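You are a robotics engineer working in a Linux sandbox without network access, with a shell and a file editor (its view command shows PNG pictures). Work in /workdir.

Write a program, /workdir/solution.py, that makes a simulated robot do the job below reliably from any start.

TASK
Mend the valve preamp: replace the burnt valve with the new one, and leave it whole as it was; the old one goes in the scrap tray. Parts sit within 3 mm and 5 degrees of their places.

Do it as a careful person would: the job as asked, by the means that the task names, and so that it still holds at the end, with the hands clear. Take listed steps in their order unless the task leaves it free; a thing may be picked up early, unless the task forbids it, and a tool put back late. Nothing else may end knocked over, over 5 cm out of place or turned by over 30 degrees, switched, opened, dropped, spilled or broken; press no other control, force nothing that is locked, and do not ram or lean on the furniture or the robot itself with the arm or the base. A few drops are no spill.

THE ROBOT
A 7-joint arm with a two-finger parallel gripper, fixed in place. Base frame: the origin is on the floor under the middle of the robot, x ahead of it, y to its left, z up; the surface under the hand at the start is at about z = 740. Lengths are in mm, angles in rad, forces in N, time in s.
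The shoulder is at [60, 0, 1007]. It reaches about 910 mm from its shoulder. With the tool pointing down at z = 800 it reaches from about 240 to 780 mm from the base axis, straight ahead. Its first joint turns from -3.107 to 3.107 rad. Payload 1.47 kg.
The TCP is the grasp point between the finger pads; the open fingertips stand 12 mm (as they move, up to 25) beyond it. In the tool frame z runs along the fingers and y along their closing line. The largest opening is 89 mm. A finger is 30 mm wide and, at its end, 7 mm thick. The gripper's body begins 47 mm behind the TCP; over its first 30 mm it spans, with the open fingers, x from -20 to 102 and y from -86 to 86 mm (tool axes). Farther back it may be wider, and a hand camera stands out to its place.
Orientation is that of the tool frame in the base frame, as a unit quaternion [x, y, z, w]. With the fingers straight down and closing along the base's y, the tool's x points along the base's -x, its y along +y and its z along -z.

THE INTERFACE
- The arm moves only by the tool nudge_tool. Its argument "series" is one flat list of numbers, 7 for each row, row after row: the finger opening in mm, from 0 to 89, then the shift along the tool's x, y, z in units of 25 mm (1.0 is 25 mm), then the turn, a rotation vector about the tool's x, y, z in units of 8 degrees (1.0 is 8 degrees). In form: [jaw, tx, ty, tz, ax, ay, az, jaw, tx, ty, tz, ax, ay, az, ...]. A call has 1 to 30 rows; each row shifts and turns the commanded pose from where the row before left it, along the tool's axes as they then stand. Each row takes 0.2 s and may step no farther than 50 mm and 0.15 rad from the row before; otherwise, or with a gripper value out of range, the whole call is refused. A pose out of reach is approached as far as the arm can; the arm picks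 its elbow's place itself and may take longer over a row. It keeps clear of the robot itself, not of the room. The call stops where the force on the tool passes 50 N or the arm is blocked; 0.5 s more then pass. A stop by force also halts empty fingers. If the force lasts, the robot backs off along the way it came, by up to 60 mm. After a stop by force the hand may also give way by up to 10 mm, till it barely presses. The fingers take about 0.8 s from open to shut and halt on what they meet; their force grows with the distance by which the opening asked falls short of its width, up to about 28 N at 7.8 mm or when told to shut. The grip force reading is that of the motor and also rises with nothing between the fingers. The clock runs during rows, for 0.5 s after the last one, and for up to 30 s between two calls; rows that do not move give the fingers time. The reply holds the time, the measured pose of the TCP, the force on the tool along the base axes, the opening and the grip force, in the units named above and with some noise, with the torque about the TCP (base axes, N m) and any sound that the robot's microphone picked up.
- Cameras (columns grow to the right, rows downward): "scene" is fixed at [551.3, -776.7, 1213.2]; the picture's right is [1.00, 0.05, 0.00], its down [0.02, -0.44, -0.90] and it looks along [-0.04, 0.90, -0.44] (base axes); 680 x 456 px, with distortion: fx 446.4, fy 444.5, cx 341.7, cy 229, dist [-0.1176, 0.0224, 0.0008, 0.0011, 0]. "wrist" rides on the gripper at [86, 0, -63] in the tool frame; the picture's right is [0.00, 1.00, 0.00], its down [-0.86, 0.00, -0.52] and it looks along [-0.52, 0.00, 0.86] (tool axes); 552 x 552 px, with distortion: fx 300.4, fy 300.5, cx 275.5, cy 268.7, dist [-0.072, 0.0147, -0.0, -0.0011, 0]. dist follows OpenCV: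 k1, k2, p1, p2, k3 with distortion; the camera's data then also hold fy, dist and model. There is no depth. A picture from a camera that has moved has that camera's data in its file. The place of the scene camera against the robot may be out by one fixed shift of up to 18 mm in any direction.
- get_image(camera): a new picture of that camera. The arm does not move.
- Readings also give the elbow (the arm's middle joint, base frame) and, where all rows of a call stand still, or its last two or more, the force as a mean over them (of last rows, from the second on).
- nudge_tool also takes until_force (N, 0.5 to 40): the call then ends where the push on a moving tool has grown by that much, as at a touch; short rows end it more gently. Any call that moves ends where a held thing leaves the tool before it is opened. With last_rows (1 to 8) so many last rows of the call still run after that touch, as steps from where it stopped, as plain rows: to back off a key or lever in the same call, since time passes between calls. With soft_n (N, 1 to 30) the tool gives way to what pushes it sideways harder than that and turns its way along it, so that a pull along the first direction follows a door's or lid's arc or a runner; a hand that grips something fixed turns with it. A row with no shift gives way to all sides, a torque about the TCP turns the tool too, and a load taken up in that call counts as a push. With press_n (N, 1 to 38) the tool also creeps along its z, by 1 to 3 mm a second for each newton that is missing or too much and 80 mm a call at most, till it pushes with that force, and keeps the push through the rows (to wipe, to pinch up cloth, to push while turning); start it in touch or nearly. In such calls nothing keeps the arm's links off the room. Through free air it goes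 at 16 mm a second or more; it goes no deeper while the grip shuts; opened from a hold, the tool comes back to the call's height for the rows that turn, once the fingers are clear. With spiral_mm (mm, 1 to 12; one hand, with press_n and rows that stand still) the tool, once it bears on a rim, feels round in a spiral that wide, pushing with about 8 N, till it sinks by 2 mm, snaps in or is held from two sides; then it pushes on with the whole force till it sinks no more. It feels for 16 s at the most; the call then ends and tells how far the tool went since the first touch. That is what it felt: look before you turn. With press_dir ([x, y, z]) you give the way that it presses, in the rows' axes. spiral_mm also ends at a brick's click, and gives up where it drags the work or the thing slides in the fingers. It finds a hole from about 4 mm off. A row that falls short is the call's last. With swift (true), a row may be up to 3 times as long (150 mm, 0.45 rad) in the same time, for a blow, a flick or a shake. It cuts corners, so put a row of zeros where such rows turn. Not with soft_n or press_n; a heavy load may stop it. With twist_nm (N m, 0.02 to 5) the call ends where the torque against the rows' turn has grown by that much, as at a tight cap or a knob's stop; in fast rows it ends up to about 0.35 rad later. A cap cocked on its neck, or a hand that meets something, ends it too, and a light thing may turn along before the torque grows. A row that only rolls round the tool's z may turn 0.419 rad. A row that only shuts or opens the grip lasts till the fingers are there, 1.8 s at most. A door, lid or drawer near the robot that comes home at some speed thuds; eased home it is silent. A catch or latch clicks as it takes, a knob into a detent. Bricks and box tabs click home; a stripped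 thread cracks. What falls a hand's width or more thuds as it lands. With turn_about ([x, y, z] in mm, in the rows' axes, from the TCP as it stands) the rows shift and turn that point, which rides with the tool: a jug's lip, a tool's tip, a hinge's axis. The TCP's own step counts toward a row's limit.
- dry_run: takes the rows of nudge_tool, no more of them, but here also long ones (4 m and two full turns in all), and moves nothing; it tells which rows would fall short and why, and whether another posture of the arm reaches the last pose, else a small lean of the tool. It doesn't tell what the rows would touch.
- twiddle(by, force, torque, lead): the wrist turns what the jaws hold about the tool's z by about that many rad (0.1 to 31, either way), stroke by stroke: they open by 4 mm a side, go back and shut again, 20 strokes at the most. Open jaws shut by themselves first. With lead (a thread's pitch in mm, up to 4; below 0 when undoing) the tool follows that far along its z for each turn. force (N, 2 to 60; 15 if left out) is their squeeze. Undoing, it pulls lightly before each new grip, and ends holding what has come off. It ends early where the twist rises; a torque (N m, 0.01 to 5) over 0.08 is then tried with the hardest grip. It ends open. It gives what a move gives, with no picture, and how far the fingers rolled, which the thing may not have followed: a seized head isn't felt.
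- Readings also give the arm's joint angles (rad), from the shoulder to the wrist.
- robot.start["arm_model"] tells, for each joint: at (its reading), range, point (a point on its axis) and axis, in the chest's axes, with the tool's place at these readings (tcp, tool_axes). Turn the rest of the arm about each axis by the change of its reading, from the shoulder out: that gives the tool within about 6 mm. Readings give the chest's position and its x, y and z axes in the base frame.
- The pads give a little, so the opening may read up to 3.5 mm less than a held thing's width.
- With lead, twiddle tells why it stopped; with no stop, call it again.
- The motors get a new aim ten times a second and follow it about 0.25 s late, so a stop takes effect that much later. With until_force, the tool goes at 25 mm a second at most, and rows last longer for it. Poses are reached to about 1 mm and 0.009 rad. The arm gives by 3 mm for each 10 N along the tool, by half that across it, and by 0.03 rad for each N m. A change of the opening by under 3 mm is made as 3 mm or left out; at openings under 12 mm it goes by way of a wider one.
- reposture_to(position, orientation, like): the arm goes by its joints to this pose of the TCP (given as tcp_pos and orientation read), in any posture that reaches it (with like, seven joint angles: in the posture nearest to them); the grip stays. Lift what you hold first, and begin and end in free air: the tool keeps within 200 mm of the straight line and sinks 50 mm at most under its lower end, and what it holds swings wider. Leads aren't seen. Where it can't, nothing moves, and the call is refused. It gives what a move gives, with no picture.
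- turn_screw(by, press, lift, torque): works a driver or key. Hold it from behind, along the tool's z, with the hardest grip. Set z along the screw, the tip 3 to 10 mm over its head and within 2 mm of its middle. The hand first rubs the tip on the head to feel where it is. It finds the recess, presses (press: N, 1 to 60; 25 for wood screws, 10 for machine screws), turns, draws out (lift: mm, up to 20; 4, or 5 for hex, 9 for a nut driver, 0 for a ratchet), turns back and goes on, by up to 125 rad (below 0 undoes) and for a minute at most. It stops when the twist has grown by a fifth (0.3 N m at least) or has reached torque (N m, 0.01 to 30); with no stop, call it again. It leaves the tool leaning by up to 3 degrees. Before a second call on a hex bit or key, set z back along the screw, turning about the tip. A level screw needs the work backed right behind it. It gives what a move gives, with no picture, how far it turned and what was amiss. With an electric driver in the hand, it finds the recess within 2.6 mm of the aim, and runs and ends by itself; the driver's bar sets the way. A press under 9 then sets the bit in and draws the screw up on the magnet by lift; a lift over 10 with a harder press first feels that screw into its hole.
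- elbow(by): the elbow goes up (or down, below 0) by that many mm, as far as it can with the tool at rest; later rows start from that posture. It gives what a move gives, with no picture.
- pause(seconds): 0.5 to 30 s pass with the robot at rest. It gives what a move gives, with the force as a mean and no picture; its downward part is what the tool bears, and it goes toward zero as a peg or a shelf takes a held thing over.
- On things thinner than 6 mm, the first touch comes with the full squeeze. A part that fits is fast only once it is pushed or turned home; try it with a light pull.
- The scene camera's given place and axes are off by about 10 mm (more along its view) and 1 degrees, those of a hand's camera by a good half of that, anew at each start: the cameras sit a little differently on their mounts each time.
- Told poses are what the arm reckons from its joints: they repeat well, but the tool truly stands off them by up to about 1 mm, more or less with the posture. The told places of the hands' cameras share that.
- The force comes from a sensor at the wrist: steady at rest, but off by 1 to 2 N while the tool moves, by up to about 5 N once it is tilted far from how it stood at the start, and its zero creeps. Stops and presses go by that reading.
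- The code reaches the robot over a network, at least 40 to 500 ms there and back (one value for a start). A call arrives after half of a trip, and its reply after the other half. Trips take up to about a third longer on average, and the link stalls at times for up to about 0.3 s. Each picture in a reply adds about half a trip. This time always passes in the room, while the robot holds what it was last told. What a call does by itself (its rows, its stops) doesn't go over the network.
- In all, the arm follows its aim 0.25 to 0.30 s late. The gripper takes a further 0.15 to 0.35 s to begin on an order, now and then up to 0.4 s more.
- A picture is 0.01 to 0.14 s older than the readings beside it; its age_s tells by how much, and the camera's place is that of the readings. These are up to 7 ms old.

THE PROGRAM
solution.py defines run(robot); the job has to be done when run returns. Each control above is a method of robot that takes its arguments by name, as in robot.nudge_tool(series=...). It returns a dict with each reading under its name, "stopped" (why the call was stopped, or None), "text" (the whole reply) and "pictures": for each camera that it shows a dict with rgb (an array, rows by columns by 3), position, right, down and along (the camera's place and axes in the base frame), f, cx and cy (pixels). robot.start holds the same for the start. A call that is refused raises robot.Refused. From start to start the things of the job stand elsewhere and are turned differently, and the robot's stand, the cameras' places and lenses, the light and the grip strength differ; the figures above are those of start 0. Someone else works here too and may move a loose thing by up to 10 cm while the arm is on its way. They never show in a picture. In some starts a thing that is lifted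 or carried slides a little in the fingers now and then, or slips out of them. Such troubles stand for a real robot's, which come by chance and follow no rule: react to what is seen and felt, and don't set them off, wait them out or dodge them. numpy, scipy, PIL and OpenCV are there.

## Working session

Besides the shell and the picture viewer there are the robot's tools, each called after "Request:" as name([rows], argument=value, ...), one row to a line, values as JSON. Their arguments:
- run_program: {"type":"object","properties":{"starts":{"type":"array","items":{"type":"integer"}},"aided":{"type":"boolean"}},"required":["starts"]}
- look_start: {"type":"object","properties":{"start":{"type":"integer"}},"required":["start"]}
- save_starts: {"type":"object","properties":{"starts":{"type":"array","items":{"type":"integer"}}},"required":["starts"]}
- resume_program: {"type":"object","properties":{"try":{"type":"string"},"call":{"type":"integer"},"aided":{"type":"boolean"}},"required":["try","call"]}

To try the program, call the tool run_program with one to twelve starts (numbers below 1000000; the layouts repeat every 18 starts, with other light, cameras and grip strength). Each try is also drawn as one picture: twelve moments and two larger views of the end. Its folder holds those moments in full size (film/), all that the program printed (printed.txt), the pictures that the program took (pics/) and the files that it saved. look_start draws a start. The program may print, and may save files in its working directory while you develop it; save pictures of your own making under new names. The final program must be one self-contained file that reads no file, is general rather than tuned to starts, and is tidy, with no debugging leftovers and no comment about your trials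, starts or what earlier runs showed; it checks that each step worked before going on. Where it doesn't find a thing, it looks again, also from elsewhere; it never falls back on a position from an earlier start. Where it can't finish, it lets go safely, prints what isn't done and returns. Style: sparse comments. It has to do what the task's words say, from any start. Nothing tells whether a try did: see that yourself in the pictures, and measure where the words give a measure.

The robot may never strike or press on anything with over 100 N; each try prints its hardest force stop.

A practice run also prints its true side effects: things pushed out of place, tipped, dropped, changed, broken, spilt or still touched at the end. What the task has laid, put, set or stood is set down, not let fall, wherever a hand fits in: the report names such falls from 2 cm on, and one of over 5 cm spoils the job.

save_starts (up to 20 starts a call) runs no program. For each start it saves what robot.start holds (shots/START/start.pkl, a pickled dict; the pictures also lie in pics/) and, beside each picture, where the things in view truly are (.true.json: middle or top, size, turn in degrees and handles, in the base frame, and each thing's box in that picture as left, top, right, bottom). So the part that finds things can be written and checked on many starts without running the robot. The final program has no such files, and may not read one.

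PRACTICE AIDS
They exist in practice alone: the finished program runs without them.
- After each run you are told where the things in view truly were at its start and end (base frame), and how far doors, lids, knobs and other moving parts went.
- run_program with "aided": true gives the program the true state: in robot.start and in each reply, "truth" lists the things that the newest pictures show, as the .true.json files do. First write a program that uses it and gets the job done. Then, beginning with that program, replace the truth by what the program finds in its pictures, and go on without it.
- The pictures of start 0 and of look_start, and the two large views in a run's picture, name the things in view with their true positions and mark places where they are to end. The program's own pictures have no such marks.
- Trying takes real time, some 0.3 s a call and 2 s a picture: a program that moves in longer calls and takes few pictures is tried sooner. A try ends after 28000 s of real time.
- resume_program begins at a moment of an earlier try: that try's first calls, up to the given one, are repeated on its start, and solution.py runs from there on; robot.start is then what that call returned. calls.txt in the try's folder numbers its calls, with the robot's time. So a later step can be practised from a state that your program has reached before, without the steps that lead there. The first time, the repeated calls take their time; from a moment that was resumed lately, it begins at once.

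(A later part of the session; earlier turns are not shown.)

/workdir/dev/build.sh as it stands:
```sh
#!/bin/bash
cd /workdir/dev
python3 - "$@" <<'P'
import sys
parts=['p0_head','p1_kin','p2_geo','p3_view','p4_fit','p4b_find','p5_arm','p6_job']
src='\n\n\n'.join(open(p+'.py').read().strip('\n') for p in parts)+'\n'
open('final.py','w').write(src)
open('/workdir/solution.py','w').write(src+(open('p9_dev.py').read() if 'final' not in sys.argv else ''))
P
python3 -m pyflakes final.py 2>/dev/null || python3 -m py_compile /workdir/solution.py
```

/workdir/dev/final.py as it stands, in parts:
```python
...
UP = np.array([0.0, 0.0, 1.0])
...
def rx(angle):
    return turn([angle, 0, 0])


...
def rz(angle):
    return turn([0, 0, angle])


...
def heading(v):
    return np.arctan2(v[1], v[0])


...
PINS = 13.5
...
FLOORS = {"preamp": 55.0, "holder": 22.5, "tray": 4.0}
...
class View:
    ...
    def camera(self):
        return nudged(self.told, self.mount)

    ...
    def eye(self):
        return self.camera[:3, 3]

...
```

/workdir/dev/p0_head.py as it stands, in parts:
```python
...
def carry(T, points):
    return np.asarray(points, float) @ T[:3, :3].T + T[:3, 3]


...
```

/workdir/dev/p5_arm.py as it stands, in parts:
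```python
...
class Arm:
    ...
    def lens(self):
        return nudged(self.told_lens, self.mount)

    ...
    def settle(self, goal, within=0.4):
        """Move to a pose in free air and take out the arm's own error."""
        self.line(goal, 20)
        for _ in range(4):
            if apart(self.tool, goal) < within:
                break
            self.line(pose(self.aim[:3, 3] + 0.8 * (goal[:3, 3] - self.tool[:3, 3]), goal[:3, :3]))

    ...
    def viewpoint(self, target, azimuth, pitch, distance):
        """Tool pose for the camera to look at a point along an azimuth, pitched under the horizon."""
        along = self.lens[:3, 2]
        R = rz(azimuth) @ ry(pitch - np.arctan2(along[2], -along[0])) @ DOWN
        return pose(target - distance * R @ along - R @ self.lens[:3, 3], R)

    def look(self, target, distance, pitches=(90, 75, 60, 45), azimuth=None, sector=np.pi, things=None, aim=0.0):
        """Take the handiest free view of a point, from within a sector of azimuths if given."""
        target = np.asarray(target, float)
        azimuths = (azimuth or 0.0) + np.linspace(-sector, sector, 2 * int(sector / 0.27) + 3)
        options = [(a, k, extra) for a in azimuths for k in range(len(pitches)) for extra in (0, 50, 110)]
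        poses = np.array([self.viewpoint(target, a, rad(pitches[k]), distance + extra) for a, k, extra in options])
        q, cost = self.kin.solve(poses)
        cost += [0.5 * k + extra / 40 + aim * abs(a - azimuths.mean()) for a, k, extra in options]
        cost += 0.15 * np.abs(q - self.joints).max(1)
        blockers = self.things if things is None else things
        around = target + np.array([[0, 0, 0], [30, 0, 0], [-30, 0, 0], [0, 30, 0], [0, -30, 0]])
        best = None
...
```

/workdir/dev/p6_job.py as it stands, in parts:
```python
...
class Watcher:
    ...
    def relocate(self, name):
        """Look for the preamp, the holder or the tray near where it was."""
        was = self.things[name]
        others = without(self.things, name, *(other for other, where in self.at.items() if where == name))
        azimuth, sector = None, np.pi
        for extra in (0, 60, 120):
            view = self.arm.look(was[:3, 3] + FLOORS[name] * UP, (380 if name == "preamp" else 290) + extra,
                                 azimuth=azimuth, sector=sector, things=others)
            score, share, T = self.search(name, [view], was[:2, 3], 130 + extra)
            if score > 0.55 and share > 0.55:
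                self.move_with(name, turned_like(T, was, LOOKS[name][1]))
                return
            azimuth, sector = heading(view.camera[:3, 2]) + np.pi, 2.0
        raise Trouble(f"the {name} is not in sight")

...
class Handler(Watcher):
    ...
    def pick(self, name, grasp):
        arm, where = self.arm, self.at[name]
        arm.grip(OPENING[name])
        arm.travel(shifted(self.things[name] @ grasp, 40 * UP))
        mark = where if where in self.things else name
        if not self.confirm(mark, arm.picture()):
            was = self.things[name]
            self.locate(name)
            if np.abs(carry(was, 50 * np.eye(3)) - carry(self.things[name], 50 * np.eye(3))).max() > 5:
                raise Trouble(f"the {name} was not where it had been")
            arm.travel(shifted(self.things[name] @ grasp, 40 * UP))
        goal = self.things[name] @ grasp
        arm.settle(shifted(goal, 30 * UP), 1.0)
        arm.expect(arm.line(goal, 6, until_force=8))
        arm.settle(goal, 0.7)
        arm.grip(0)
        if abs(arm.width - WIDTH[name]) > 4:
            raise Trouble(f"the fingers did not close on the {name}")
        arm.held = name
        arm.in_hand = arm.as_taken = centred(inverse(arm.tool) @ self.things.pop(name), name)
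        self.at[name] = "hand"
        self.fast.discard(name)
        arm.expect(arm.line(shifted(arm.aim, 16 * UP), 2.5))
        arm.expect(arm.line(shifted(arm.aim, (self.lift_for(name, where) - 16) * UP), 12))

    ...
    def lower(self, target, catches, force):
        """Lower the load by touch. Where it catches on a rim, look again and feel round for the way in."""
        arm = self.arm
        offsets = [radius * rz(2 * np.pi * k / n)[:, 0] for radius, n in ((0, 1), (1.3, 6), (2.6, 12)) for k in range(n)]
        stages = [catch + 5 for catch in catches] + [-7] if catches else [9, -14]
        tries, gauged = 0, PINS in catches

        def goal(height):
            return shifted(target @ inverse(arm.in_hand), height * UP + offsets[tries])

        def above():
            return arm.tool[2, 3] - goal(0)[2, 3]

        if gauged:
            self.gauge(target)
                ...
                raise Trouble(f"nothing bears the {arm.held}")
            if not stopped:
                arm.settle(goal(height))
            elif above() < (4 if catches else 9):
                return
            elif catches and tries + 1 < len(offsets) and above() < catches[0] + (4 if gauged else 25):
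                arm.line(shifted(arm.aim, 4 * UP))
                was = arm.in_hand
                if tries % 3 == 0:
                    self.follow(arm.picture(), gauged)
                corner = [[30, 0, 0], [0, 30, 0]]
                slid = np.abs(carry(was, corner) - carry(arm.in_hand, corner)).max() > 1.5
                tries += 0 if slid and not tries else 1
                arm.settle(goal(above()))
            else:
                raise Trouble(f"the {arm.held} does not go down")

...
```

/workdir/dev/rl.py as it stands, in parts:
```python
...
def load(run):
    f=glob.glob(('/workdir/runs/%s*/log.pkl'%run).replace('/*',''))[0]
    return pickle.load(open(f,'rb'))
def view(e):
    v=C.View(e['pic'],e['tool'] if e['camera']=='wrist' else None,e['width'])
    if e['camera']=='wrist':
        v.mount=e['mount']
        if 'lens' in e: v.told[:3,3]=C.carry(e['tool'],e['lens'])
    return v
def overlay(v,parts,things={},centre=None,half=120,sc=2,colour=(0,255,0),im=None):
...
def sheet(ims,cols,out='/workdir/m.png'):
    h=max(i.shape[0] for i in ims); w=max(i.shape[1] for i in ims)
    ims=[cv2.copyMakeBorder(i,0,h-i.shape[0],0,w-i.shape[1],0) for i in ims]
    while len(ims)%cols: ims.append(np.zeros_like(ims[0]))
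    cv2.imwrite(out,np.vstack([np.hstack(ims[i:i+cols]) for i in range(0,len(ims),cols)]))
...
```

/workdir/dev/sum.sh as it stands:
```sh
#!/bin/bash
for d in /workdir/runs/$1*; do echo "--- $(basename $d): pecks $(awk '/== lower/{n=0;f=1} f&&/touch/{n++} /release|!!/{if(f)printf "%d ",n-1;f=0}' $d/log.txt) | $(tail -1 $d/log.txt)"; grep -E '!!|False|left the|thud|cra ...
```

Request:
run_program(starts=[13000,14000,14005,15000,15007,16000,17000,17009], aided=true)

```text
start 13000: the program ran to its end; ended at 561 s after 410 calls; force stops 0; side effects: none; picture: runs/026_start13000/film.png
truly, at the start (base frame, mm): valve preamp middle [321.0, 375.0, 792.0], turned -49.0 degrees; new valve middle [144.0, 475.0, 755.0], turned -151.0 degrees; shield can middle [280.0, 405.0, 843.0], turned -49.0 degrees; guard cage middle [280.0, 405.0, 855.0], turned -49.0 degrees; scrap tray top [579.0, 423.0, 744.0], turned -13.0 degrees; scrap tray middle [579.0, 423.0, 752.0], turned -13.0 degrees
truly, at the end (base frame, mm): valve preamp middle [321.0, 375.0, 792.0], turned -49.0 degrees; shield can middle [280.0, 405.0, 843.0], turned -127.0 degrees; guard cage middle [280.0, 405.0, 855.0], turned -139.0 degrees; burnt valve middle [579.0, 419.0, 759.0], turned 66.0 degrees; scrap tray top [579.0, 423.0, 744.0], turned -13.0 degrees; scrap tray middle [579.0, 423.0, 752.0], turned -13.0 degrees; valve holder middle [262.0, 714.0, 751.0], turned -45.0 degrees
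END t=561 calls 410 pics 44 cpu 54

start 14000: the program ran to its end; ended at 831 s after 562 calls; force stops 0; side effects: none; picture: runs/026_start14000/film.png
truly, at the start (base frame, mm): valve preamp middle [497.0, 275.0, 792.0], turned -37.0 degrees; new valve middle [343.0, 386.0, 755.0], turned 137.0 degrees; shield can middle [450.0, 296.0, 843.0], turned -37.0 degrees; guard cage middle [450.0, 296.0, 855.0], turned -37.0 degrees; scrap tray top [730.0, 343.0, 744.0], turned -41.0 degrees
truly, at the end (base frame, mm): valve preamp middle [497.0, 275.0, 792.0], turned -37.0 degrees; shield can middle [450.0, 296.0, 843.0], turned -40.0 degrees; guard cage middle [450.0, 296.0, 855.0], turned -37.0 degrees; burnt valve middle [729.0, 342.0, 759.0], turned -123.0 degrees; scrap tray top [730.0, 343.0, 744.0], turned -41.0 degrees; scrap tray middle [730.0, 343.0, 752.0], turned -41.0 degrees
END t=830 calls 562 pics 73 cpu 82

start 14005: the program ran to its end; ended at 753 s after 441 calls; force stops 0; side effects: none; picture: runs/026_start14005/film.png
truly, at the start (base frame, mm): valve preamp middle [396.0, 313.0, 792.0], turned -37.0 degrees; new valve middle [478.0, 116.0, 755.0], turned 38.0 degrees; shield can middle [349.0, 333.0, 843.0], turned -37.0 degrees; guard cage middle [349.0, 333.0, 855.0], turned -37.0 degrees; scrap tray top [471.0, -36.0, 744.0], turned -97.0 degrees; scrap tray middle [471.0, -36.0, 752.0], turned -97.0 degrees
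truly, at the end (base frame, mm): valve preamp middle [396.0, 313.0, 792.0], turned -37.0 degrees; shield can middle [349.0, 333.0, 843.0], turned -36.0 degrees; guard cage middle [349.0, 333.0, 855.0], turned -37.0 degrees; burnt valve middle [471.0, -38.0, 759.0], turned -177.0 degrees; scrap tray top [471.0, -36.0, 744.0], turned -97.0 degrees; valve holder middle [591.0, 370.0, 751.0], turned -90.0 degrees
END t=753 calls 441 pics 76 cpu 93

start 15000: the program ran to its end; ended at 705 s after 435 calls; force stops 0; side effects: none; picture: runs/026_start15000/film.png
truly, at the start (base frame, mm): valve preamp middle [612.0, 60.0, 792.0], turned -109.0 degrees; new valve middle [608.0, 316.0, 755.0], turned 34.0 degrees; shield can middle [617.0, 112.0, 843.0], turned -109.0 degrees; guard cage middle [617.0, 112.0, 855.0], turned -109.0 degrees; scrap tray top [833.0, -161.0, 744.0], turned -59.0 degrees
truly, at the end (base frame, mm): valve preamp middle [612.0, 60.0, 792.0], turned -109.0 degrees; shield can middle [617.0, 112.0, 843.0], turned -108.0 degrees; guard cage middle [617.0, 112.0, 855.0], turned -109.0 degrees; burnt valve middle [827.0, -162.0, 759.0], turned 21.0 degrees; scrap tray top [833.0, -161.0, 744.0], turned -59.0 degrees; valve holder middle [790.0, 320.0, 751.0], turned -90.0 degrees
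END t=705 calls 433 pics 72 cpu 76

start 15007: the program ran to its end; ended at 742 s after 429 calls; force stops 0; side effects: none; picture: runs/026_start15007/film.png
truly, at the start (base frame, mm): valve preamp middle [364.0, 324.0, 792.0], turned -20.0 degrees; new valve middle [193.0, 505.0, 755.0], turned 34.0 degrees; shield can middle [313.0, 329.0, 843.0], turned -20.0 degrees; guard cage middle [313.0, 329.0, 855.0], turned -20.0 degrees; scrap tray top [701.0, 420.0, 744.0], turned -56.0 degrees
truly, at the end (base frame, mm): valve preamp middle [364.0, 324.0, 792.0], turned -20.0 degrees; shield can middle [313.0, 329.0, 843.0], turned -18.0 degrees; guard cage middle [313.0, 329.0, 855.0], turned -19.0 degrees; burnt valve middle [700.0, 418.0, 760.0], turned 48.0 degrees; scrap tray top [701.0, 420.0, 744.0], turned -56.0 degrees
END t=742 calls 429 pics 70 cpu 89

start 16000: the program ran to its end; ended at 1465 s after 813 calls; force stops 0; side effects: none; picture: runs/026_start16000/film.png
truly, at the start (base frame, mm): valve preamp middle [537.0, 168.0, 792.0], turned -84.0 degrees; new valve middle [729.0, 84.0, 755.0], turned 155.0 degrees; shield can middle [520.0, 217.0, 843.0], turned -84.0 degrees; guard cage middle [520.0, 217.0, 855.0], turned -84.0 degrees; scrap tray top [562.0, -61.0, 744.0], turned -168.0 degrees
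truly, at the end (base frame, mm): valve preamp middle [537.0, 168.0, 792.0], turned -84.0 degrees; new valve middle [520.0, 217.0, 841.0], turned -83.0 degrees; shield can middle [520.0, 217.0, 843.0], turned -85.0 degrees; guard cage middle [520.0, -309.0, 801.0], turned -91.0 degrees; burnt valve middle [561.0, -63.0, 759.0], turned 8.0 degrees; scrap tray top [562.0, -61.0, 744.0], turned -168.0 degrees; scrap tray middle [562.0, -61.0, 752.0], turned -168.0 degrees
Not done: the cage is not in its place (the preamp is not in sight).
END t=1465 calls 813 pics 134 cpu 188

start 17000: the program ran to its end; ended at 577 s after 397 calls; force stops 0; side effects: none; picture: runs/026_start17000/film.png
truly, at the start (base frame, mm): valve preamp middle [438.0, -468.0, 792.0], turned -72.0 degrees; new valve middle [686.0, -349.0, 755.0], turned -66.0 degrees; shield can middle [411.0, -424.0, 843.0], turned -72.0 degrees; guard cage middle [411.0, -424.0, 855.0], turned -72.0 degrees; scrap tray top [274.0, -613.0, 744.0], turned -133.0 degrees
truly, at the end (base frame, mm): valve preamp middle [438.0, -468.0, 792.0], turned -72.0 degrees; shield can middle [411.0, -424.0, 843.0], turned -83.0 degrees; guard cage middle [411.0, -424.0, 855.0], turned -72.0 degrees; burnt valve middle [273.0, -608.0, 759.0], turned 137.0 degrees; scrap tray top [274.0, -613.0, 744.0], turned -133.0 degrees; scrap tray middle [274.0, -613.0, 752.0], turned -133.0 degrees
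END t=577 calls 393 pics 59 cpu 71

start 17009: the program ran to its end; ended at 635 s after 416 calls; force stops 0; side effects: none; picture: runs/026_start17009/film.png
truly, at the start (base frame, mm): valve preamp middle [501.0, -2.0, 792.0], turned -95.0 degrees; new valve middle [662.0, 240.0, 755.0], turned -173.0 degrees; shield can middle [494.0, 49.0, 843.0], turned -95.0 degrees; guard cage middle [494.0, 49.0, 855.0], turned -95.0 degrees; scrap tray top [738.0, 22.0, 744.0], turned -113.0 degrees
truly, at the end (base frame, mm): valve preamp middle [501.0, -2.0, 792.0], turned -95.0 degrees; shield can middle [494.0, 49.0, 843.0], turned -88.0 degrees; guard cage middle [494.0, 49.0, 855.0], turned -95.0 degrees; burnt valve middle [730.0, 23.0, 759.0], turned -12.0 degrees; scrap tray top [738.0, 22.0, 744.0], turned -113.0 degrees; scrap tray middle [738.0, 22.0, 752.0], turned -113.0 degrees
END t=635 calls 416 pics 66 cpu 72
```

```bash
cd /workdir; dev/sum.sh 026 110 9; for d in runs/026*; do echo -n "$(basename $d) snaps $(grep -c "heard.*snap" $d/log.txt); "; done; echo; grep -v picture runs/026_start16000/log.txt | cut -c1-150 | awk '/INJECT shift preamp 20/{f=1} f' | head -60
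```

```text
--- 026_start13000: pecks 1 0 0 0 1 18 0 0  | END t=561 calls 410 pics 44 cpu 54
INJECT shift can spin
   !! lower(): the can does not go down
INJECT shift cage spin
--- 026_start14000: pecks 0 1 0 0 0 1 18 0 0 0  | END t=830 calls 562 pics 73 cpu 82
INJECT shift new valve 80
   confirm(new valve) False share 0.19 moved [0. 0. 0.] 0.0 [0.1s]
   !! pick(new valve): the new valve was not where it had been
INJECT shift tray 90
   confirm(tray) False share 0.21 moved [0. 0. 0.] 0.0 [0.1s]
INJECT shift holder 70
   confirm(holder) False share 0.22 moved [0. 0. 0.] 0.0 [0.1s]
INJECT shift can 60
   confirm(can) False share 0.21 moved [0. 0. 0.] 0.0 [0.1s]
--- 026_start14005: pecks 1 0 0 0 0 0 1 0 0  | END t=753 calls 441 pics 76 cpu 93
INJECT shift new valve 80
   confirm(new valve) False share 0.15 moved [0. 0. 0.] 0.0 [0.2s]
   !! pick(new valve): the new valve was not where it had been
INJECT shift tray 90
   confirm(tray) False share 0.10 moved [0. 0. 0.] 0.0 [0.1s]
   !! relocate(tray): the tray is not in sight
   confirm(tray) False share 0.07 moved [0. 0. 0.] 0.0 [0.1s]
   !! relocate(tray): the tray is not in sight
   confirm(tray) False share 0.21 moved [0. 0. 0.] 0.0 [0.1s]
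--- 026_start15000: pecks 1 0 0 0 1 1 0 0  | END t=705 calls 433 pics 72 cpu 76
INJECT shift holder 90
   confirm(holder) False share 0.23 moved [0. 0. 0.] 0.0 [0.1s]
INJECT shift holder 25
   confirm(holder) False share 0.23 moved [0. 0. 0.] -0.0 [0.1s]
   !! pick(new valve): the new valve was not where it had been
INJECT shift can 18
   confirm(can) False share 0.21 moved [0. 0. 0.] 0.0 [0.1s]
   !! pick(can): the can was not where it had been
INJECT shift cage 15
--- 026_start15007: pecks 0 1 0 0 0 1 0 0  | END t=742 calls 429 pics 70 cpu 89
INJECT shift holder 90
   confirm(holder) False share 0.09 moved [0. 0. 0.] 0.0 [0.1s]
INJECT shift holder 25
   confirm(holder) False share 0.46 moved [0. 0. 0.] 0.0 [0.1s]
   !! pick(new valve): the new valve was not where it had been
INJECT shift can 18
   confirm(can) False share 0.08 moved [0. 0. 0.] 0.0 [0.1s]
   !! pick(can): the can was not where it had been
INJECT shift cage 15
--- 026_start16000: pecks 0 1 0 0 0 1 1 0 0 0 0 0 0 0 0 0 0 0 0  | END t=1465 calls 813 pics 134 cpu 188
INJECT shift preamp 60
   confirm(preamp) False share 0.16 moved [0. 0. 0.] 0.0 [0.3s]
   !! pick(cage): the cage was not where it had been
INJECT shift preamp 50
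   confirm(preamp) False share 0.26 moved [0. 0. 0.] 0.0 [0.3s]
   !! relocate(preamp): the preamp is not in sight
   confirm(preamp) False share 0.25 moved [0. 0. 0.] 0.0 [0.3s]
INJECT shift preamp 20
   confirm(preamp) False share 0.22 moved [0. 0. 0.] 0.0 [0.4s]
--- 026_start17000: pecks 1 0 0 0 1 1 1  | END t=577 calls 393 pics 59 cpu 71
INJECT shift new valve 14
INJECT shift tray 20
   confirm(tray) False share 0.40 moved [0. 0. 0.] 0.0 [0.1s]
INJECT shift holder 95
   confirm(holder) False share 0.23 moved [0. 0. 0.] 0.0 [0.1s]
   !! pick(new valve): the new valve was not where it had been
INJECT shift can 98
   confirm(can) False share 0.22 moved [0. 0. 0.] 0.0 [0.1s]
   !! pick(can): the can was not where it had been
--- 026_start17009: pecks 4 0 0 0 1 0 0  | END t=635 calls 416 pics 66 cpu 72
INJECT shift new valve 14
   confirm(new valve) False share 0.38 moved [0. 0. 0.] 0.0 [0.1s]
   !! pick(new valve): the new valve was not where it had been
INJECT shift tray 20
   confirm(tray) False share 0.18 moved [0. 0. 0.] 0.0 [0.1s]
INJECT shift holder 95
   confirm(holder) False share 0.17 moved [0. 0. 0.] 0.0 [0.1s]
   !! pick(new valve): the new valve was not where it had been
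INJECT shift can 98
026_start13000 snaps 3; 026_start14000 snaps 3; 026_start14005 snaps 3; 026_start15000 snaps 3; 026_start15007 snaps 3; 026_start16000 snaps 2; 026_start17000 snaps 3; 026_start17009 snaps 3; 
INJECT shift preamp 20
== put_in(cage) t=640 call 353
   plan(cage,preamp) tilt -0 spin 45 target [503.9 228.6 794.3] yaw -81.9 tilt 0.0 [0.8s]
== pick(cage) t=640 call 353
   confirm(cage) True share 0.80 moved [-0.1  0.3  0. ] 0.0 [0.1s]
   plan(cage,preamp) tilt 0 spin 45 target [503.9 228.6 794.3] yaw -81.9 tilt 0.0 [0.0s]
   follow() best 0.74 (first 0.73) moved [-0.6 -0.8  0.2] rot [0.  0.1 0.1] middle [503.  228.9 975.2] | truth [504.0, 228.0, 975.0] yaw -82.0 tilt 0 
   confirm(preamp) False share 0.22 moved [0. 0. 0.] 0.0 [0.4s]
== relocate(preamp) t=663 call 367
   search(preamp) 0.64 0.82 [532.6 214.4] -91 [1.2s]
   !! put_in(cage): the preamp was not where it had been
== recover(cage) t=670 call 370
== put_in(cage) t=675 call 371
   plan(cage,preamp) tilt 0 spin 45 target [532.6 214.4 794. ] yaw -91.0 tilt 0.0 [0.0s]
   follow() best 0.79 (first 0.78) moved [-0.5 -0.4 -0.1] rot [-0.3  0.3  0. ] middle [532.8 214.4 975.1] | truth [534.0, 214.0, 975.0] yaw -91.0 tilt
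   confirm(preamp) False share 0.36 moved [0. 0. 0.] -0.0 [0.3s]
== relocate(preamp) t=678 call 374
   search(preamp) 0.51 0.92 [517.6 218.1] -83 [1.2s]
   search(preamp) 0.55 0.34 [427.4 148.2] 166 [1.4s]
   search(preamp) 0.55 0.29 [336.1  65. ] 127 [1.6s]
   !! relocate(preamp): the preamp is not in sight
   !! put_in(cage): the preamp is not in sight
== recover(cage) t=696 call 383
== set_aside(cage) t=701 call 384
== park(cage) t=701 call 384
   plan(cage,table) tilt -0 spin 45 target [ 520. -308.  740.] yaw -91.0 tilt 0.0 [0.2s]
   follow() best 0.79 (first 0.51) moved [-1.6 -1.3  0.6] rot [-1.1  1.1 -0.1] middle [ 520.9 -306.7  847.1] | truth [521.0, -308.0, 847.0] yaw -91.0 
== lower() t=706 call 387
      [399] nudge_tool [ 519.4 -309.   868.9] F [ 0.   0.1 -0.2] w 25.7 heard None | stopped in row 8: touch; the commanded pose now li
   confirm(cage) True share 0.77 moved [ 0.1 -0.6 -0.1] -0.1 [0.1s]
   release(table) cage [ 520.1 -308.6  739.9] yaw -91.1 tilt 0.0 [0.2s]
== put_in(cage) t=732 call 403
   plan(cage,preamp) tilt -0 spin -15 target [532.6 214.4 794. ] yaw -91.0 tilt 0.0 [0.7s]
== pick(cage) t=732 call 403
   confirm(cage) True share 0.89 moved [-0.2  0.1 -0. ] 0.1 [0.0s]
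   plan(cage,preamp) tilt 0 spin -15 target [532.6 214.4 794. ] yaw -91.0 tilt 0.0 [0.0s]
   follow() best 0.88 (first 0.88) moved [ 0.1 -0.2  0.1] rot [-0.1  0.  -0.2] middle [533.  214.3 974.7] | truth [533.0, 214.0, 975.0] yaw -91.0 tilt
   confirm(preamp) False share 0.39 moved [0. 0. 0.] -0.0 [0.3s]
== relocate(preamp) t=755 call 417
   search(preamp) 0.42 0.64 [542.3 211.6] -96 [1.3s]
   search(preamp) 0.45 0.33 [461.2  97.9] 9 [1.4s]
   search(preamp) 0.50 0.29 [289.8 177.8] -65 [1.4s]
   !! relocate(preamp): the preamp is not in sight
   !! put_in(cage): the preamp is not in sight
== recover(cage) t=773 call 427
== set_aside(cage) t=778 call 428
== park(cage) t=778 call 428
   plan(cage,table) tilt 0 spin -15 target [ 520. -308.  740.] yaw -91.0 tilt 0.0 [0.2s]
   follow() best 0.93 (first 0.62) moved [-3.5  0.8  0.1] rot [ 0.4  1.7 -0. ] middle [ 520.8 -305.9  845.4] | truth [521.0, -307.0, 845.0] yaw -91.0 
== lower() t=783 call 431
      [437] nudge_tool [ 520.8 -308.2  868.7] F [0.3 0.2 0.1] w 26.1 heard None | stopped in row 8: touch; the commanded pose now li
   confirm(cage) True share 0.89 moved [ 0.5 -0.4 -0.2] -0.1 [0.0s]
   release(table) cage [ 520.5 -308.4  739.8] yaw -91.1 tilt 0.0 [0.1s]
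== put_in(cage) t=801 call 441
   plan(cage,preamp) tilt -0 spin 0 target [532.6 214.4 794. ] yaw -91.0 tilt 0.0 [0.7s]
== pick(cage) t=801 call 441
   confirm(cage) True share 0.92 moved [-0.1  0.5 -0.1] -0.1 [0.0s]
   plan(cage,preamp) tilt 0 spin -0 target [532.6 214.4 794. ] yaw -91.0 tilt 0.0 [0.0s]
   follow() best 0.88 (first 0.88) moved [0.1 0.  0.1] rot [-0.  0. -0.] middle [532.4 214.2 975.1] | truth [533.0, 213.0, 975.0] yaw -91.0 tilt 0 [0.
   confirm(preamp) False share 0.27 moved [0. 0. 0.] -0.0 [0.3s]
```

```bash
cd /workdir; for r in 026_start13000 026_start14000; do echo $r;  grep -v picture runs/$r/log.txt | cut -c1-150 | awk '/put_in\(can\)/{f=1} /push_home\(can\)/{f=0} f' | sed 's/stopped in row.*//; s/nudge_tool//' | grep -v -E "^==|plan" | awk '!/heard/ || n++%3==0'; done; grep -h -E "search\((tray|holder|preamp)" runs/026*/log.txt | awk '{printf "%s %s %s; ", substr($1,8,3),$2,$3}'
```

```text
026_start13000
   confirm(can) True share 0.96 moved [-0.3  0.5 -0.1] -0.0 [0.0s]
   follow() best 0.60 (first 0.60) moved [-0.2  0.  -0.3] rot [-0.   0.2 -0. ] middle [280.1 406.1 951.2] | truth [280.0, 406.0, 952.0] yaw -126.0 til
   confirm(preamp) True share 0.80 moved [ 1.2 -0.1 -0.2] -0.3 [0.2s]
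      [230]  [281.2 406.6 889.9] F [ 0.  -0.3  0.2] w 40.3 heard None | 
   follow() best 0.63 (first 0.63) moved [-0.  -0.1  0. ] rot [-0. -0.  0.] middle [280.5 406.3 861.6] | truth [280.0, 406.0, 862.0] yaw -127.0 tilt 0
      [253]  [280.  407.  890.1] F [-0.2 -0.6  0.9] w 40.3 heard None | 
   follow() best 0.63 (first 0.63) moved [ 0.1 -0.  -0.1] rot [-0. -0. -0.] middle [279.3 406.9 861.8] | truth [279.0, 407.0, 862.0] yaw -127.0 tilt 1
      [273]  [282.1 405.2 890. ] F [0.1 0.  0.1] w 40.3 heard None | 
   follow() best 0.63 (first 0.63) moved [-0.1  0.3  0.1] rot [ 0.  0. -0.] middle [282.  405.1 861.8] | truth [281.0, 405.0, 862.0] yaw -127.0 tilt 0
      [287]  [281.7 407.7 890. ] F [-1.8 -3.2  0.6] w 40.3 heard None | 
   follow() best 0.64 (first 0.64) moved [ 0.  -0.1 -0.1] rot [-0. -0.  0.] middle [281.7 407.7 860.8] | truth [281.0, 407.0, 861.0] yaw -127.0 tilt 0
      [302]  [278.7 407.3 889.8] F [ 0.1 -0.6  0.5] w 40.3 heard None | 
   follow() best 0.62 (first 0.62) moved [0.2 0.  0.2] rot [-0.  -0.1 -0. ] middle [278.5 407.4 861.6] | truth [278.0, 407.0, 862.0] yaw -127.0 tilt 0
      [321]  [279.5 403.1 890.1] F [ 0.  -0.3  0.8] w 40.3 heard None | 
   follow() best 0.62 (first 0.62) moved [-0.1  0.  -0. ] rot [-0.  0.  0.] middle [279.6 403.5 861.9] | truth [279.0, 403.0, 862.0] yaw -127.0 tilt 1
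      [334]  [283.1 404.4 889.9] F [-1.7  0.7 -0.1] w 40.3 heard None | 
   !! lower(): the can does not go down
   !! put_in(can): the can does not go down
   follow() best 0.60 (first 0.56) moved [ 0.   0.  -0.1] rot [0.  0.2 0. ] middle [281.2 405.3 951.5] | truth [280.0, 405.0, 952.0] yaw -127.0 tilt 0
   confirm(preamp) True share 0.80 moved [ 0.3 -0.1 -0.1] -0.0 [0.2s]
   confirm(can) True share 0.97 moved [-1.1  0.2  0.5] -0.0 [0.0s]
   release(preamp) can [280.  405.8 800.1] yaw -49.6 tilt 0.0 [0.0s]
026_start14000
   confirm(can) False share 0.21 moved [0. 0. 0.] 0.0 [0.1s]
   best_rest(can) starts 25 share 0.97 [632.2  36.2 739.9] yaw 15.7 tilt 0.4 middle [632.2  35.9 782.9] | truth [633.0, 35.0, 783.0] yaw -37.0 tilt 0 
   !! pick(can): the can was not where it had been
   !! put_in(can): the can was not where it had been
   best_rest(can) starts 27 share 0.95 [632.6  35.9 739.8] yaw -106.8 tilt 0.1 middle [632.6  35.8 782.8] | truth [633.0, 35.0, 783.0] yaw -37.0 tilt 
   confirm(can) True share 0.95 moved [ 0.1 -0.   0.4] 0.0 [0.0s]
   follow() best 0.82 (first 0.82) moved [-0.2  0.3  0.3] rot [0.  0.1 0. ] middle [450.  296.7 952.4] | truth [450.0, 297.0, 952.0] yaw -39.0 tilt 0 
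   confirm(preamp) True share 0.83 moved [0.6 0.5 0.3] -0.2 [0.1s]
      [348]  [450.1 296.8 889.9] F [-0.1  0.1  0.2] w 40.9 heard None | 
   follow() best 0.87 (first 0.86) moved [-0.1  0.   0. ] rot [-0.  0.  0.] middle [450.  297.1 861.8] | truth [451.0, 297.0, 862.0] yaw -40.0 tilt 0 
      [370]  [449.2 298.1 890.5] F [-0.5  0.   0.8] w 40.9 heard None | 
   follow() best 0.87 (first 0.86) moved [-0.  0. -0.] rot [-0.  0.  0.] middle [449.3 298.  861.5] | truth [450.0, 298.0, 861.0] yaw -40.0 tilt 0 [0.
      [389]  [450.3 295.2 890.6] F [-0.1 -0.5  1.3] w 40.9 heard None | 
   follow() best 0.88 (first 0.88) moved [-0.  -0.1  0. ] rot [-0.   0.1  0. ] middle [450.8 295.1 862.3] | truth [451.0, 295.0, 862.0] yaw -40.0 tilt
      [411]  [451.1 298.9 890.3] F [-2.5 -2.6  0.7] w 40.9 heard None | 
   follow() best 0.85 (first 0.85) moved [-0.1 -0.1  0. ] rot [-0.   0.1  0. ] middle [451.3 299.  861.1] | truth [452.0, 299.0, 861.0] yaw -40.0 tilt
      [427]  [447.1 297.8 890.4] F [ 0.6 -0.5  0.6] w 40.9 heard None | 
   follow() best 0.87 (first 0.87) moved [-0.1  0.1  0.2] rot [-0.   0.1  0. ] middle [447.3 298.1 862. ] | truth [448.0, 298.0, 862.0] yaw -40.0 tilt
      [442]  [448.3 294.2 890.2] F [-0.1 -0.1  0.7] w 40.9 heard None | 
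   follow() best 0.88 (first 0.88) moved [0.1 0.  0. ] rot [ 0.  -0.1 -0. ] middle [448.7 294.6 861.9] | truth [449.0, 294.0, 862.0] yaw -40.0 tilt 0 
      [458]  [452.  295.  890.3] F [-0.8 -0.3  0.8] w 40.9 heard None | 
   !! lower(): the can does not go down
   !! put_in(can): the can does not go down
   follow() best 0.81 (first 0.80) moved [-0.1  0.1  0.4] rot [-0.   0.3  0. ] middle [632.9  36.6 828.2] | truth [633.0, 36.0, 828.0] yaw -40.0 tilt 
   confirm(can) True share 0.96 moved [ 0.1 -0.3  0.3] -0.0 [0.0s]
   release(table) can [632.1  35.7 740.3] yaw -37.2 tilt 0.0 [0.0s]
   confirm(can) True share 0.95 moved [ 0.2 -0.1 -0. ] 0.0 [0.0s]
   follow() best 0.84 (first 0.84) moved [-0.2  0.4 -0.1] rot [-0.  0.  0.] middle [450.8 296.5 952.6] | truth [451.0, 296.0, 952.0] yaw -40.0 tilt 0 
   confirm(preamp) True share 0.81 moved [0.  0.  0.2] -0.0 [0.1s]
   confirm(can) True share 0.88 moved [-0.1  0.3  0.3] -0.0 [0.0s]
   release(preamp) can [449.8 297.  801.4] yaw -37.2 tilt 0.0 [0.0s]
tra 0.98 0.75; hol 0.94 1.00; tra 0.98 0.70; hol 1.00 0.99; tra 0.97 0.88; hol 0.86 0.80; tra 0.98 0.82; hol 1.00 1.00; tra 0.52 0.15; tra 0.51 0.08; tra 0.51 0.00; tra 0.52 0.08; tra 0.53 0.08; tra 0.51 0.14; tra 0.98 0.71; hol 0.87 0.85; tra 0.98 0.82; hol 1.00 1.00; hol 0.99 1.00; hol 0.89 0.85; hol 0.86 1.00; tra 0.99 0.61; tra 0.99 0.57; tra 0.99 0.67; tra 0.99 0.67; tra 0.99 0.79; hol 1.00 1.00; hol 0.81 1.00; hol 0.92 0.81; hol 0.92 1.00; tra 0.99 0.76; hol 1.00 1.00; pre 0.56 0.96; pre 0.73 0.99; pre 0.66 0.31; pre 0.69 0.36; pre 0.69 0.45; pre 0.67 0.27; pre 0.69 0.39; pre 0.79 0.97; pre 0.64 0.82; pre 0.51 0.92; pre 0.55 0.34; pre 0.55 0.29; pre 0.42 0.64; pre 0.45 0.33; pre 0.50 0.29; pre 0.47 0.40; pre 0.43 0.45; pre 0.49 0.40; pre 0.47 0.40; pre 0.41 0.35; pre 0.49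 0.39; pre 0.45 0.38; pre 0.53 0.33; pre 0.53 0.23; pre 0.47 0.37; pre 0.43 0.29; pre 0.48 0.23; pre 0.53 0.63; pre 0.43 0.59; pre 0.41 0.31; pre 0.46 0.47; pre 0.44 0.41; pre 0.50 0.37; pre 0.42 0.56; pre 0.49 0.39; pre 0.52 0.46; pre 0.44 0.37; pre 0.42 0.40; pre 0.44 0.15; pre 0.42 0.68; pre 0.47 0.41; pre 0.50 0.52; tra 0.97 0.90; hol 0.99 1.00; tra 0.70 0.97; hol 0.86 0.80; hol 0.92 1.00; tra 0.99 0.85; hol 1.00 1.00; tra 0.77 1.00; hol 0.88 0.83; hol 0.95 1.00; 
```

```bash
cd /workdir; rm -f m.png; cat > dev/t40.py <<'E'
from rl import *
ims=[]
for run,n,k in (('026_start14005/','tray',3),('026_start16000/','preamp',3)):
    L=load(run)
    idx=[i for i,e in enumerate(L) if 'relocate' in e['stack'] and e['held']][:k]
    for i in idx:
        e=L[i]; ims.append(cv2.resize(overlay(view(e),{n:e['things'][n]},sc=1),None,fx=0.75,fy=0.75))
sheet(ims,3)
E
cd dev; python3 t40.py
```

```text
(no output)
```

View /workdir/m.png

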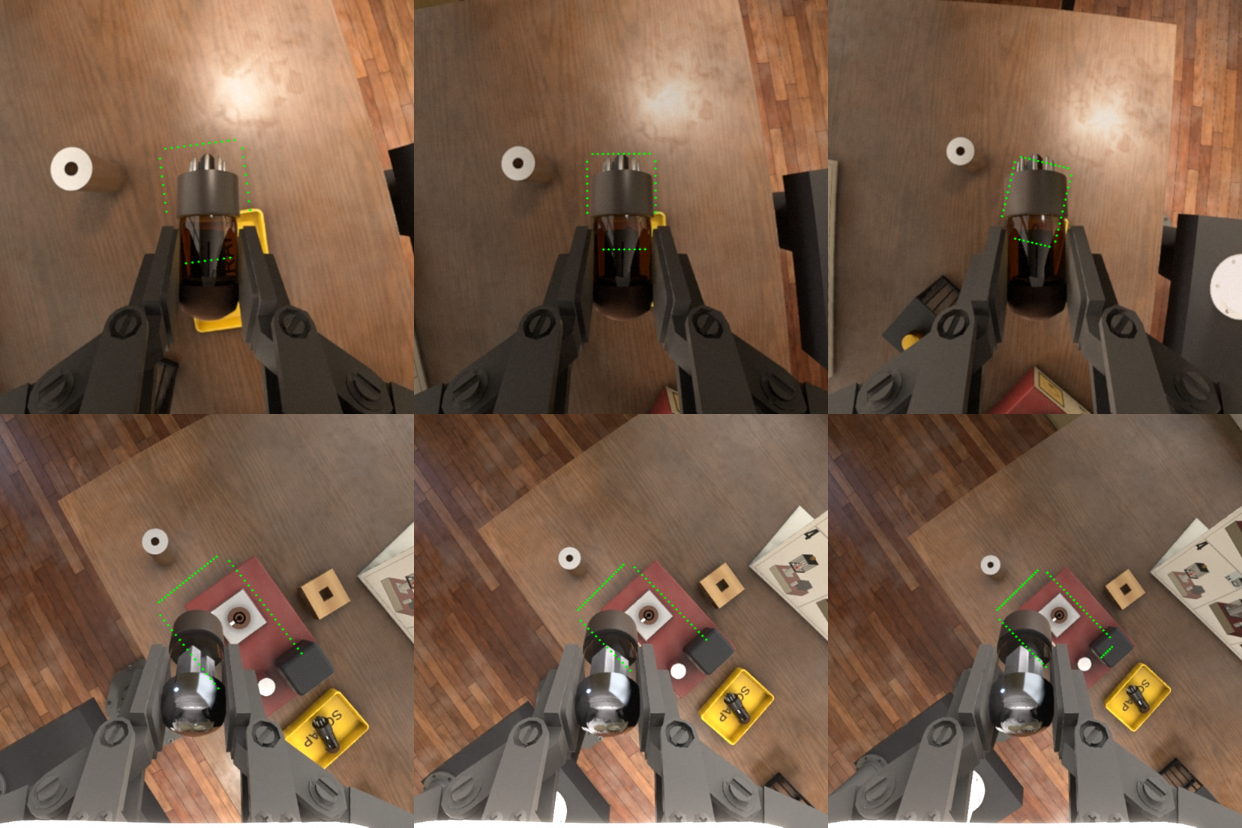

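```bash
cd /workdir/dev; python3 - <<'E'
s=open('p5_arm.py').read()
s=s.replace('''        """Tool pose for the camera to look at a point along an azimuth, pitched under the horizon."""
        along = self.lens[:3, 2]
''','''        """Tool pose for the camera to see a point along an azimuth, pitched under the horizon, past any load."""
        along = self.lens[:3, :3] @ rx(0.38 if self.held else 0)[:, 2]
''')
open('p5_arm.py','w').write(s)
s=open('p6_job.py').read()
s=s.replace('''            view = self.arm.look(was[:3, 3] + FLOORS[name] * UP, (380 if name == "preamp" else 290) + extra,
                                 azimuth=azimuth, sector=sector, things=others)
''','''            view = self.arm.look(was[:3, 3] + FLOORS[name] * UP, (400 if name == "preamp" else 320) + extra,
                                 azimuth=azimuth, things=others, aim=float(extra > 0))
''')
s=s.replace("        azimuth, sector = None, np.pi\n","        azimuth = 0.0\n")
s=s.replace("            azimuth, sector = heading(view.camera[:3, 2]) + np.pi, 2.0\n","            azimuth = heading(-view.camera[:3, 1]) + 2.1\n")
s=s.replace('''        offsets = [radius * rz(2 * np.pi * k / n)[:, 0] for radius, n in ((0, 1), (1.3, 6), (2.6, 12)) for k in range(n)]
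''','''        pitch = 0.43 if arm.held == "can" else 0.65
        offsets = [pitch * np.sqrt(k) * rz(2.4 * k)[:, 0] for k in range(int((2.7 / pitch) ** 2))]
''')
s=s.replace("if tries % 3 == 0:","if tries % 4 == 0:")
s=s.replace('''                tries += 0 if slid and not tries else 1
                arm.settle(goal(above()))''','''                tries += 0 if slid and not tries else 1
                arm.settle(goal(above()), 0.25)''')
open('p6_job.py','w').write(s)
s=open('p5_arm.py').read()
s=s.replace("pitches=(90, 75, 60, 45), azimuth=None,","pitches=(90, 75, 60, 45), azimuth=0.0,").replace("azimuths = (azimuth or 0.0) + np.linspace","azimuths = azimuth + np.linspace")
open('p5_arm.py','w').write(s)
E
./build.sh; grep -n "aim \* abs" p5_arm.py; grep -c . ../runs/026_start13000/calls.txt; sed -n 230,246p ../runs/026_start13000/calls.txt | cut -c1-200
```

```text
161:        cost += [0.5 * k + extra / 40 + aim * abs(a - azimuths.mean()) for a, k, extra in options]
410
230 350.0 s nudge_tool
231 350.8 s nudge_tool
232 351.9 s pause
233 352.0 s get_image
234 353.6 s nudge_tool
235 354.4 s nudge_tool
236 355.2 s nudge_tool
237 356.1 s nudge_tool
238 356.9 s nudge_tool
239 358.7 s nudge_tool
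240 359.5 s nudge_tool
241 360.4 s nudge_tool
242 361.2 s nudge_tool
243 362.0 s nudge_tool
244 362.9 s nudge_tool
245 363.7 s nudge_tool
246 365.4 s nudge_tool
```

```bash
cd /workdir/dev; python3 - <<'E'
s=open('p6_job.py').read()
s=s.replace("        tries, gauged = 0, PINS in catches\n","        tries, begun_anew, gauged = 0, False, PINS in catches\n")
s=s.replace('''                corner = [[30, 0, 0], [0, 30, 0]]
                slid = np.abs(carry(was, corner) - carry(arm.in_hand, corner)).max() > 1.5
                tries += 0 if slid and not tries else 1
''','''                tries += 1
                if mismatch(was, arm.in_hand, 30) > 1.5 and not begun_anew:
                    tries, begun_anew = 0, True
''')
s=s.replace("if np.abs(carry(was, 50 * np.eye(3)) - carry(self.things[name], 50 * np.eye(3))).max() > 5:","if mismatch(was, self.things[name], 50) > 5:")
open('p6_job.py','w').write(s)
s=open('p0_head.py').read()
s=s.rstrip('\n')+'''


def mismatch(A, B, size):
    """How far the points of a thing of that size differ between two poses."""
    return np.abs(carry(A, size * np.eye(3)) - carry(B, size * np.eye(3))).max()
'''
open('p0_head.py','w').write(s)
E
./build.sh
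```

```text
(no output)
```

Request:
run_program(starts=[13000,14000,14005,16000,16005,15012], aided=true)

```text
start 13000: the program ran to its end; ended at 485 s after 315 calls; force stops 0; side effects: none; picture: runs/027_start13000/film.png
truly, at the start (base frame, mm): valve preamp middle [321.0, 375.0, 792.0], turned -49.0 degrees; new valve middle [144.0, 475.0, 755.0], turned -151.0 degrees; shield can middle [280.0, 405.0, 843.0], turned -49.0 degrees; guard cage middle [280.0, 405.0, 855.0], turned -49.0 degrees; scrap tray top [579.0, 423.0, 744.0], turned -13.0 degrees; scrap tray middle [579.0, 423.0, 752.0], turned -13.0 degrees
truly, at the end (base frame, mm): valve preamp middle [321.0, 375.0, 792.0], turned -49.0 degrees; shield can middle [280.0, 405.0, 843.0], turned -126.0 degrees; guard cage middle [280.0, 405.0, 855.0], turned -139.0 degrees; burnt valve middle [577.0, 421.0, 759.0], turned -101.0 degrees; scrap tray top [579.0, 423.0, 744.0], turned -13.0 degrees; scrap tray middle [579.0, 423.0, 752.0], turned -13.0 degrees; valve holder middle [262.0, 714.0, 751.0], turned -45.0 degrees
END t=485 calls 315 pics 44 cpu 58

start 14000: the program ran to its end; ended at 686 s after 420 calls; force stops 0; side effects: none; picture: runs/027_start14000/film.png
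truly, at the start (base frame, mm): valve preamp middle [497.0, 275.0, 792.0], turned -37.0 degrees; new valve middle [343.0, 386.0, 755.0], turned 137.0 degrees; shield can middle [450.0, 296.0, 843.0], turned -37.0 degrees; guard cage middle [450.0, 296.0, 855.0], turned -37.0 degrees; scrap tray top [730.0, 343.0, 744.0], turned -41.0 degrees
truly, at the end (base frame, mm): valve preamp middle [497.0, 275.0, 792.0], turned -37.0 degrees; shield can middle [450.0, 296.0, 843.0], turned -39.0 degrees; guard cage middle [450.0, 296.0, 855.0], turned -37.0 degrees; burnt valve middle [727.0, 345.0, 759.0], turned -130.0 degrees; scrap tray top [730.0, 343.0, 744.0], turned -41.0 degrees; scrap tray middle [730.0, 343.0, 752.0], turned -41.0 degrees
END t=686 calls 419 pics 72 cpu 90

start 14005: the program ran to its end; ended at 650 s after 385 calls; force stops 0; side effects: none; picture: runs/027_start14005/film.png
truly, at the start (base frame, mm): valve preamp middle [396.0, 313.0, 792.0], turned -37.0 degrees; new valve middle [478.0, 116.0, 755.0], turned 38.0 degrees; shield can middle [349.0, 333.0, 843.0], turned -37.0 degrees; guard cage middle [349.0, 333.0, 855.0], turned -37.0 degrees; scrap tray top [471.0, -36.0, 744.0], turned -97.0 degrees; scrap tray middle [471.0, -36.0, 752.0], turned -97.0 degrees
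truly, at the end (base frame, mm): valve preamp middle [396.0, 313.0, 792.0], turned -37.0 degrees; shield can middle [349.0, 333.0, 843.0], turned -47.0 degrees; guard cage middle [349.0, 333.0, 855.0], turned -37.0 degrees; burnt valve middle [468.0, -36.0, 759.0], turned -4.0 degrees; scrap tray top [471.0, -36.0, 744.0], turned -97.0 degrees; valve holder middle [590.0, 370.0, 751.0], turned -90.0 degrees
END t=650 calls 385 pics 60 cpu 76

start 16000: the program ran to its end; ended at 751 s after 403 calls; force stops 0; side effects: none; picture: runs/027_start16000/film.png
truly, at the start (base frame, mm): valve preamp middle [537.0, 168.0, 792.0], turned -84.0 degrees; new valve middle [729.0, 84.0, 755.0], turned 155.0 degrees; shield can middle [520.0, 217.0, 843.0], turned -84.0 degrees; guard cage middle [520.0, 217.0, 855.0], turned -84.0 degrees; scrap tray top [562.0, -61.0, 744.0], turned -168.0 degrees
truly, at the end (base frame, mm): valve preamp middle [537.0, 168.0, 792.0], turned -84.0 degrees; shield can middle [520.0, 217.0, 843.0], turned -85.0 degrees; guard cage middle [520.0, 217.0, 855.0], turned -84.0 degrees; burnt valve middle [558.0, -61.0, 759.0], turned 8.0 degrees; scrap tray top [562.0, -61.0, 744.0], turned -168.0 degrees; valve holder middle [690.0, 170.0, 751.0], turned -90.0 degrees; scrap tray middle [562.0, -61.0, 752.0], turned -168.0 degrees
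END t=750 calls 403 pics 59 cpu 83

start 16005: the program ran to its end; ended at 680 s after 446 calls; force stops 0; side effects: none; picture: runs/027_start16005/film.png
truly, at the start (base frame, mm): valve preamp middle [369.0, 527.0, 792.0], turned -46.0 degrees; new valve middle [194.0, 710.0, 755.0], turned 72.0 degrees; shield can middle [326.0, 555.0, 843.0], turned -46.0 degrees; guard cage middle [326.0, 555.0, 855.0], turned -46.0 degrees; scrap tray top [639.0, 385.0, 744.0], turned -30.0 degrees
truly, at the end (base frame, mm): valve preamp middle [369.0, 527.0, 792.0], turned -46.0 degrees; shield can middle [326.0, 555.0, 843.0], turned -46.0 degrees; guard cage middle [326.0, 555.0, 855.0], turned -46.0 degrees; burnt valve middle [636.0, 383.0, 759.0], turned 49.0 degrees; scrap tray top [639.0, 385.0, 744.0], turned -30.0 degrees; valve holder middle [297.0, 750.0, 751.0], turned -45.0 degrees
END t=680 calls 442 pics 57 cpu 74

start 15012: the program ran to its end; ended at 586 s after 391 calls; force stops 0; side effects: none; picture: runs/027_start15012/film.png
truly, at the start (base frame, mm): valve preamp middle [442.0, -6.0, 792.0], turned -105.0 degrees; new valve middle [485.0, 259.0, 755.0], turned -69.0 degrees; shield can middle [444.0, 45.0, 843.0], turned -105.0 degrees; guard cage middle [444.0, 45.0, 855.0], turned -105.0 degrees; scrap tray top [601.0, -271.0, 744.0], turned -67.0 degrees; valve holder middle [590.0, 220.0, 751.0], turned -90.0 degrees
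truly, at the end (base frame, mm): valve preamp middle [442.0, -6.0, 792.0], turned -105.0 degrees; shield can middle [444.0, 45.0, 843.0], turned -105.0 degrees; guard cage middle [444.0, 45.0, 855.0], turned -105.0 degrees; burnt valve middle [600.0, -269.0, 759.0], turned -149.0 degrees; scrap tray top [601.0, -271.0, 744.0], turned -67.0 degrees; valve holder middle [590.0, 220.0, 751.0], turned -90.0 degrees
END t=586 calls 391 pics 65 cpu 75
```

```bash
cd /workdir; dev/sum.sh 027 110 30 | grep -v -E "confirm|INJECT|not where"; for d in runs/027*; do echo -n "$(basename $d) snaps $(grep -c "heard.*snap" $d/log.txt); "; done; echo;  grep -h -E "search\((preamp)" runs/027*/log.txt | awk '{printf "%s %s %s; ", substr($1,8,3),$2,$3}'; echo; grep -h -E "search\((tray)" runs/02[2-7]*/log.txt | awk '{print $3}' | sort | head -8 | tr '\n' ' '; echo; grep -h -E "search\((leaflet)" runs/02[2-7]*/log.txt | awk '{print $2"/"$3}' | sort -t/ -k2 | head -12 | tr '\n' ' '; echo; grep -h -E "calibrate" runs/02[2-7]*/log.txt | awk '{print $3}' | sort | head -8 | tr '\n' ' '; echo; grep -h -E "confirm.* True" runs/02[2-7]*/log.txt | awk '{print $4,$1,$2}' | sort | head -14 | tr '\n' ';'; echo;  grep -h -E "confirm.* False" runs/02[2-7]*/log.txt | awk '{print $0}' | sed 's/.*confirm(\(.*\)) False share \([0-9.]*\).*/\2 \1/' | sort -r | head -8 | tr '\n' ';'
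```

```text
--- 027_start13000: pecks 1 0 0 0 1 0 0  | END t=485 calls 315 pics 44 cpu 58
--- 027_start14000: pecks 0 1 0 0 0 1 1 0  | END t=686 calls 419 pics 72 cpu 90
--- 027_start14005: pecks 1 0 0 0 1 1 0  | END t=650 calls 385 pics 60 cpu 76
--- 027_start15012: pecks 1 0 0 0 1 0 0  | END t=586 calls 391 pics 65 cpu 75
--- 027_start16000: pecks 0 1 0 0 0 1 0 0 0  | END t=750 calls 403 pics 59 cpu 83
--- 027_start16005: pecks 0 1 0 0 0 1 1 0 0 0  | END t=680 calls 442 pics 57 cpu 74
027_start13000 snaps 3; 027_start14000 snaps 3; 027_start14005 snaps 3; 027_start15012 snaps 3; 027_start16000 snaps 3; 027_start16005 snaps 3; 
pre 0.79 0.99; pre 0.86 0.99; pre 0.93 0.95; pre 0.86 0.95; pre 0.80 0.96; pre 0.83 0.98; pre 0.91 0.98; pre 0.86 0.96; 
0.00 0.08 0.08 0.08 0.14 0.15 0.57 0.61 
0.73/0.58 0.73/0.60 0.74/0.60 0.69/0.64 0.77/0.65 0.68/0.67 0.71/0.68 0.62/0.72 0.64/0.72 0.69/0.72 0.78/0.84 0.79/0.85 
0.80 0.81 0.81 0.82 0.82 0.82 0.82 0.82 
0.47 confirm(can) True;0.51 confirm(cage) True;0.53 confirm(cage) True;0.55 confirm(cage) True;0.55 confirm(can) True;0.55 confirm(holder) True;0.60 confirm(preamp) True;0.64 confirm(preamp) True;0.64 confirm(tray) True;0.65 confirm(can) True;0.65 confirm(preamp) True;0.67 confirm(can) True;0.67 confirm(preamp) True;0.68 confirm(can) True;
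0.73 new valve;0.50 new valve;0.46 holder;0.40 tray;0.39 preamp;0.39 preamp;0.38 new valve;0.38 cage;
```

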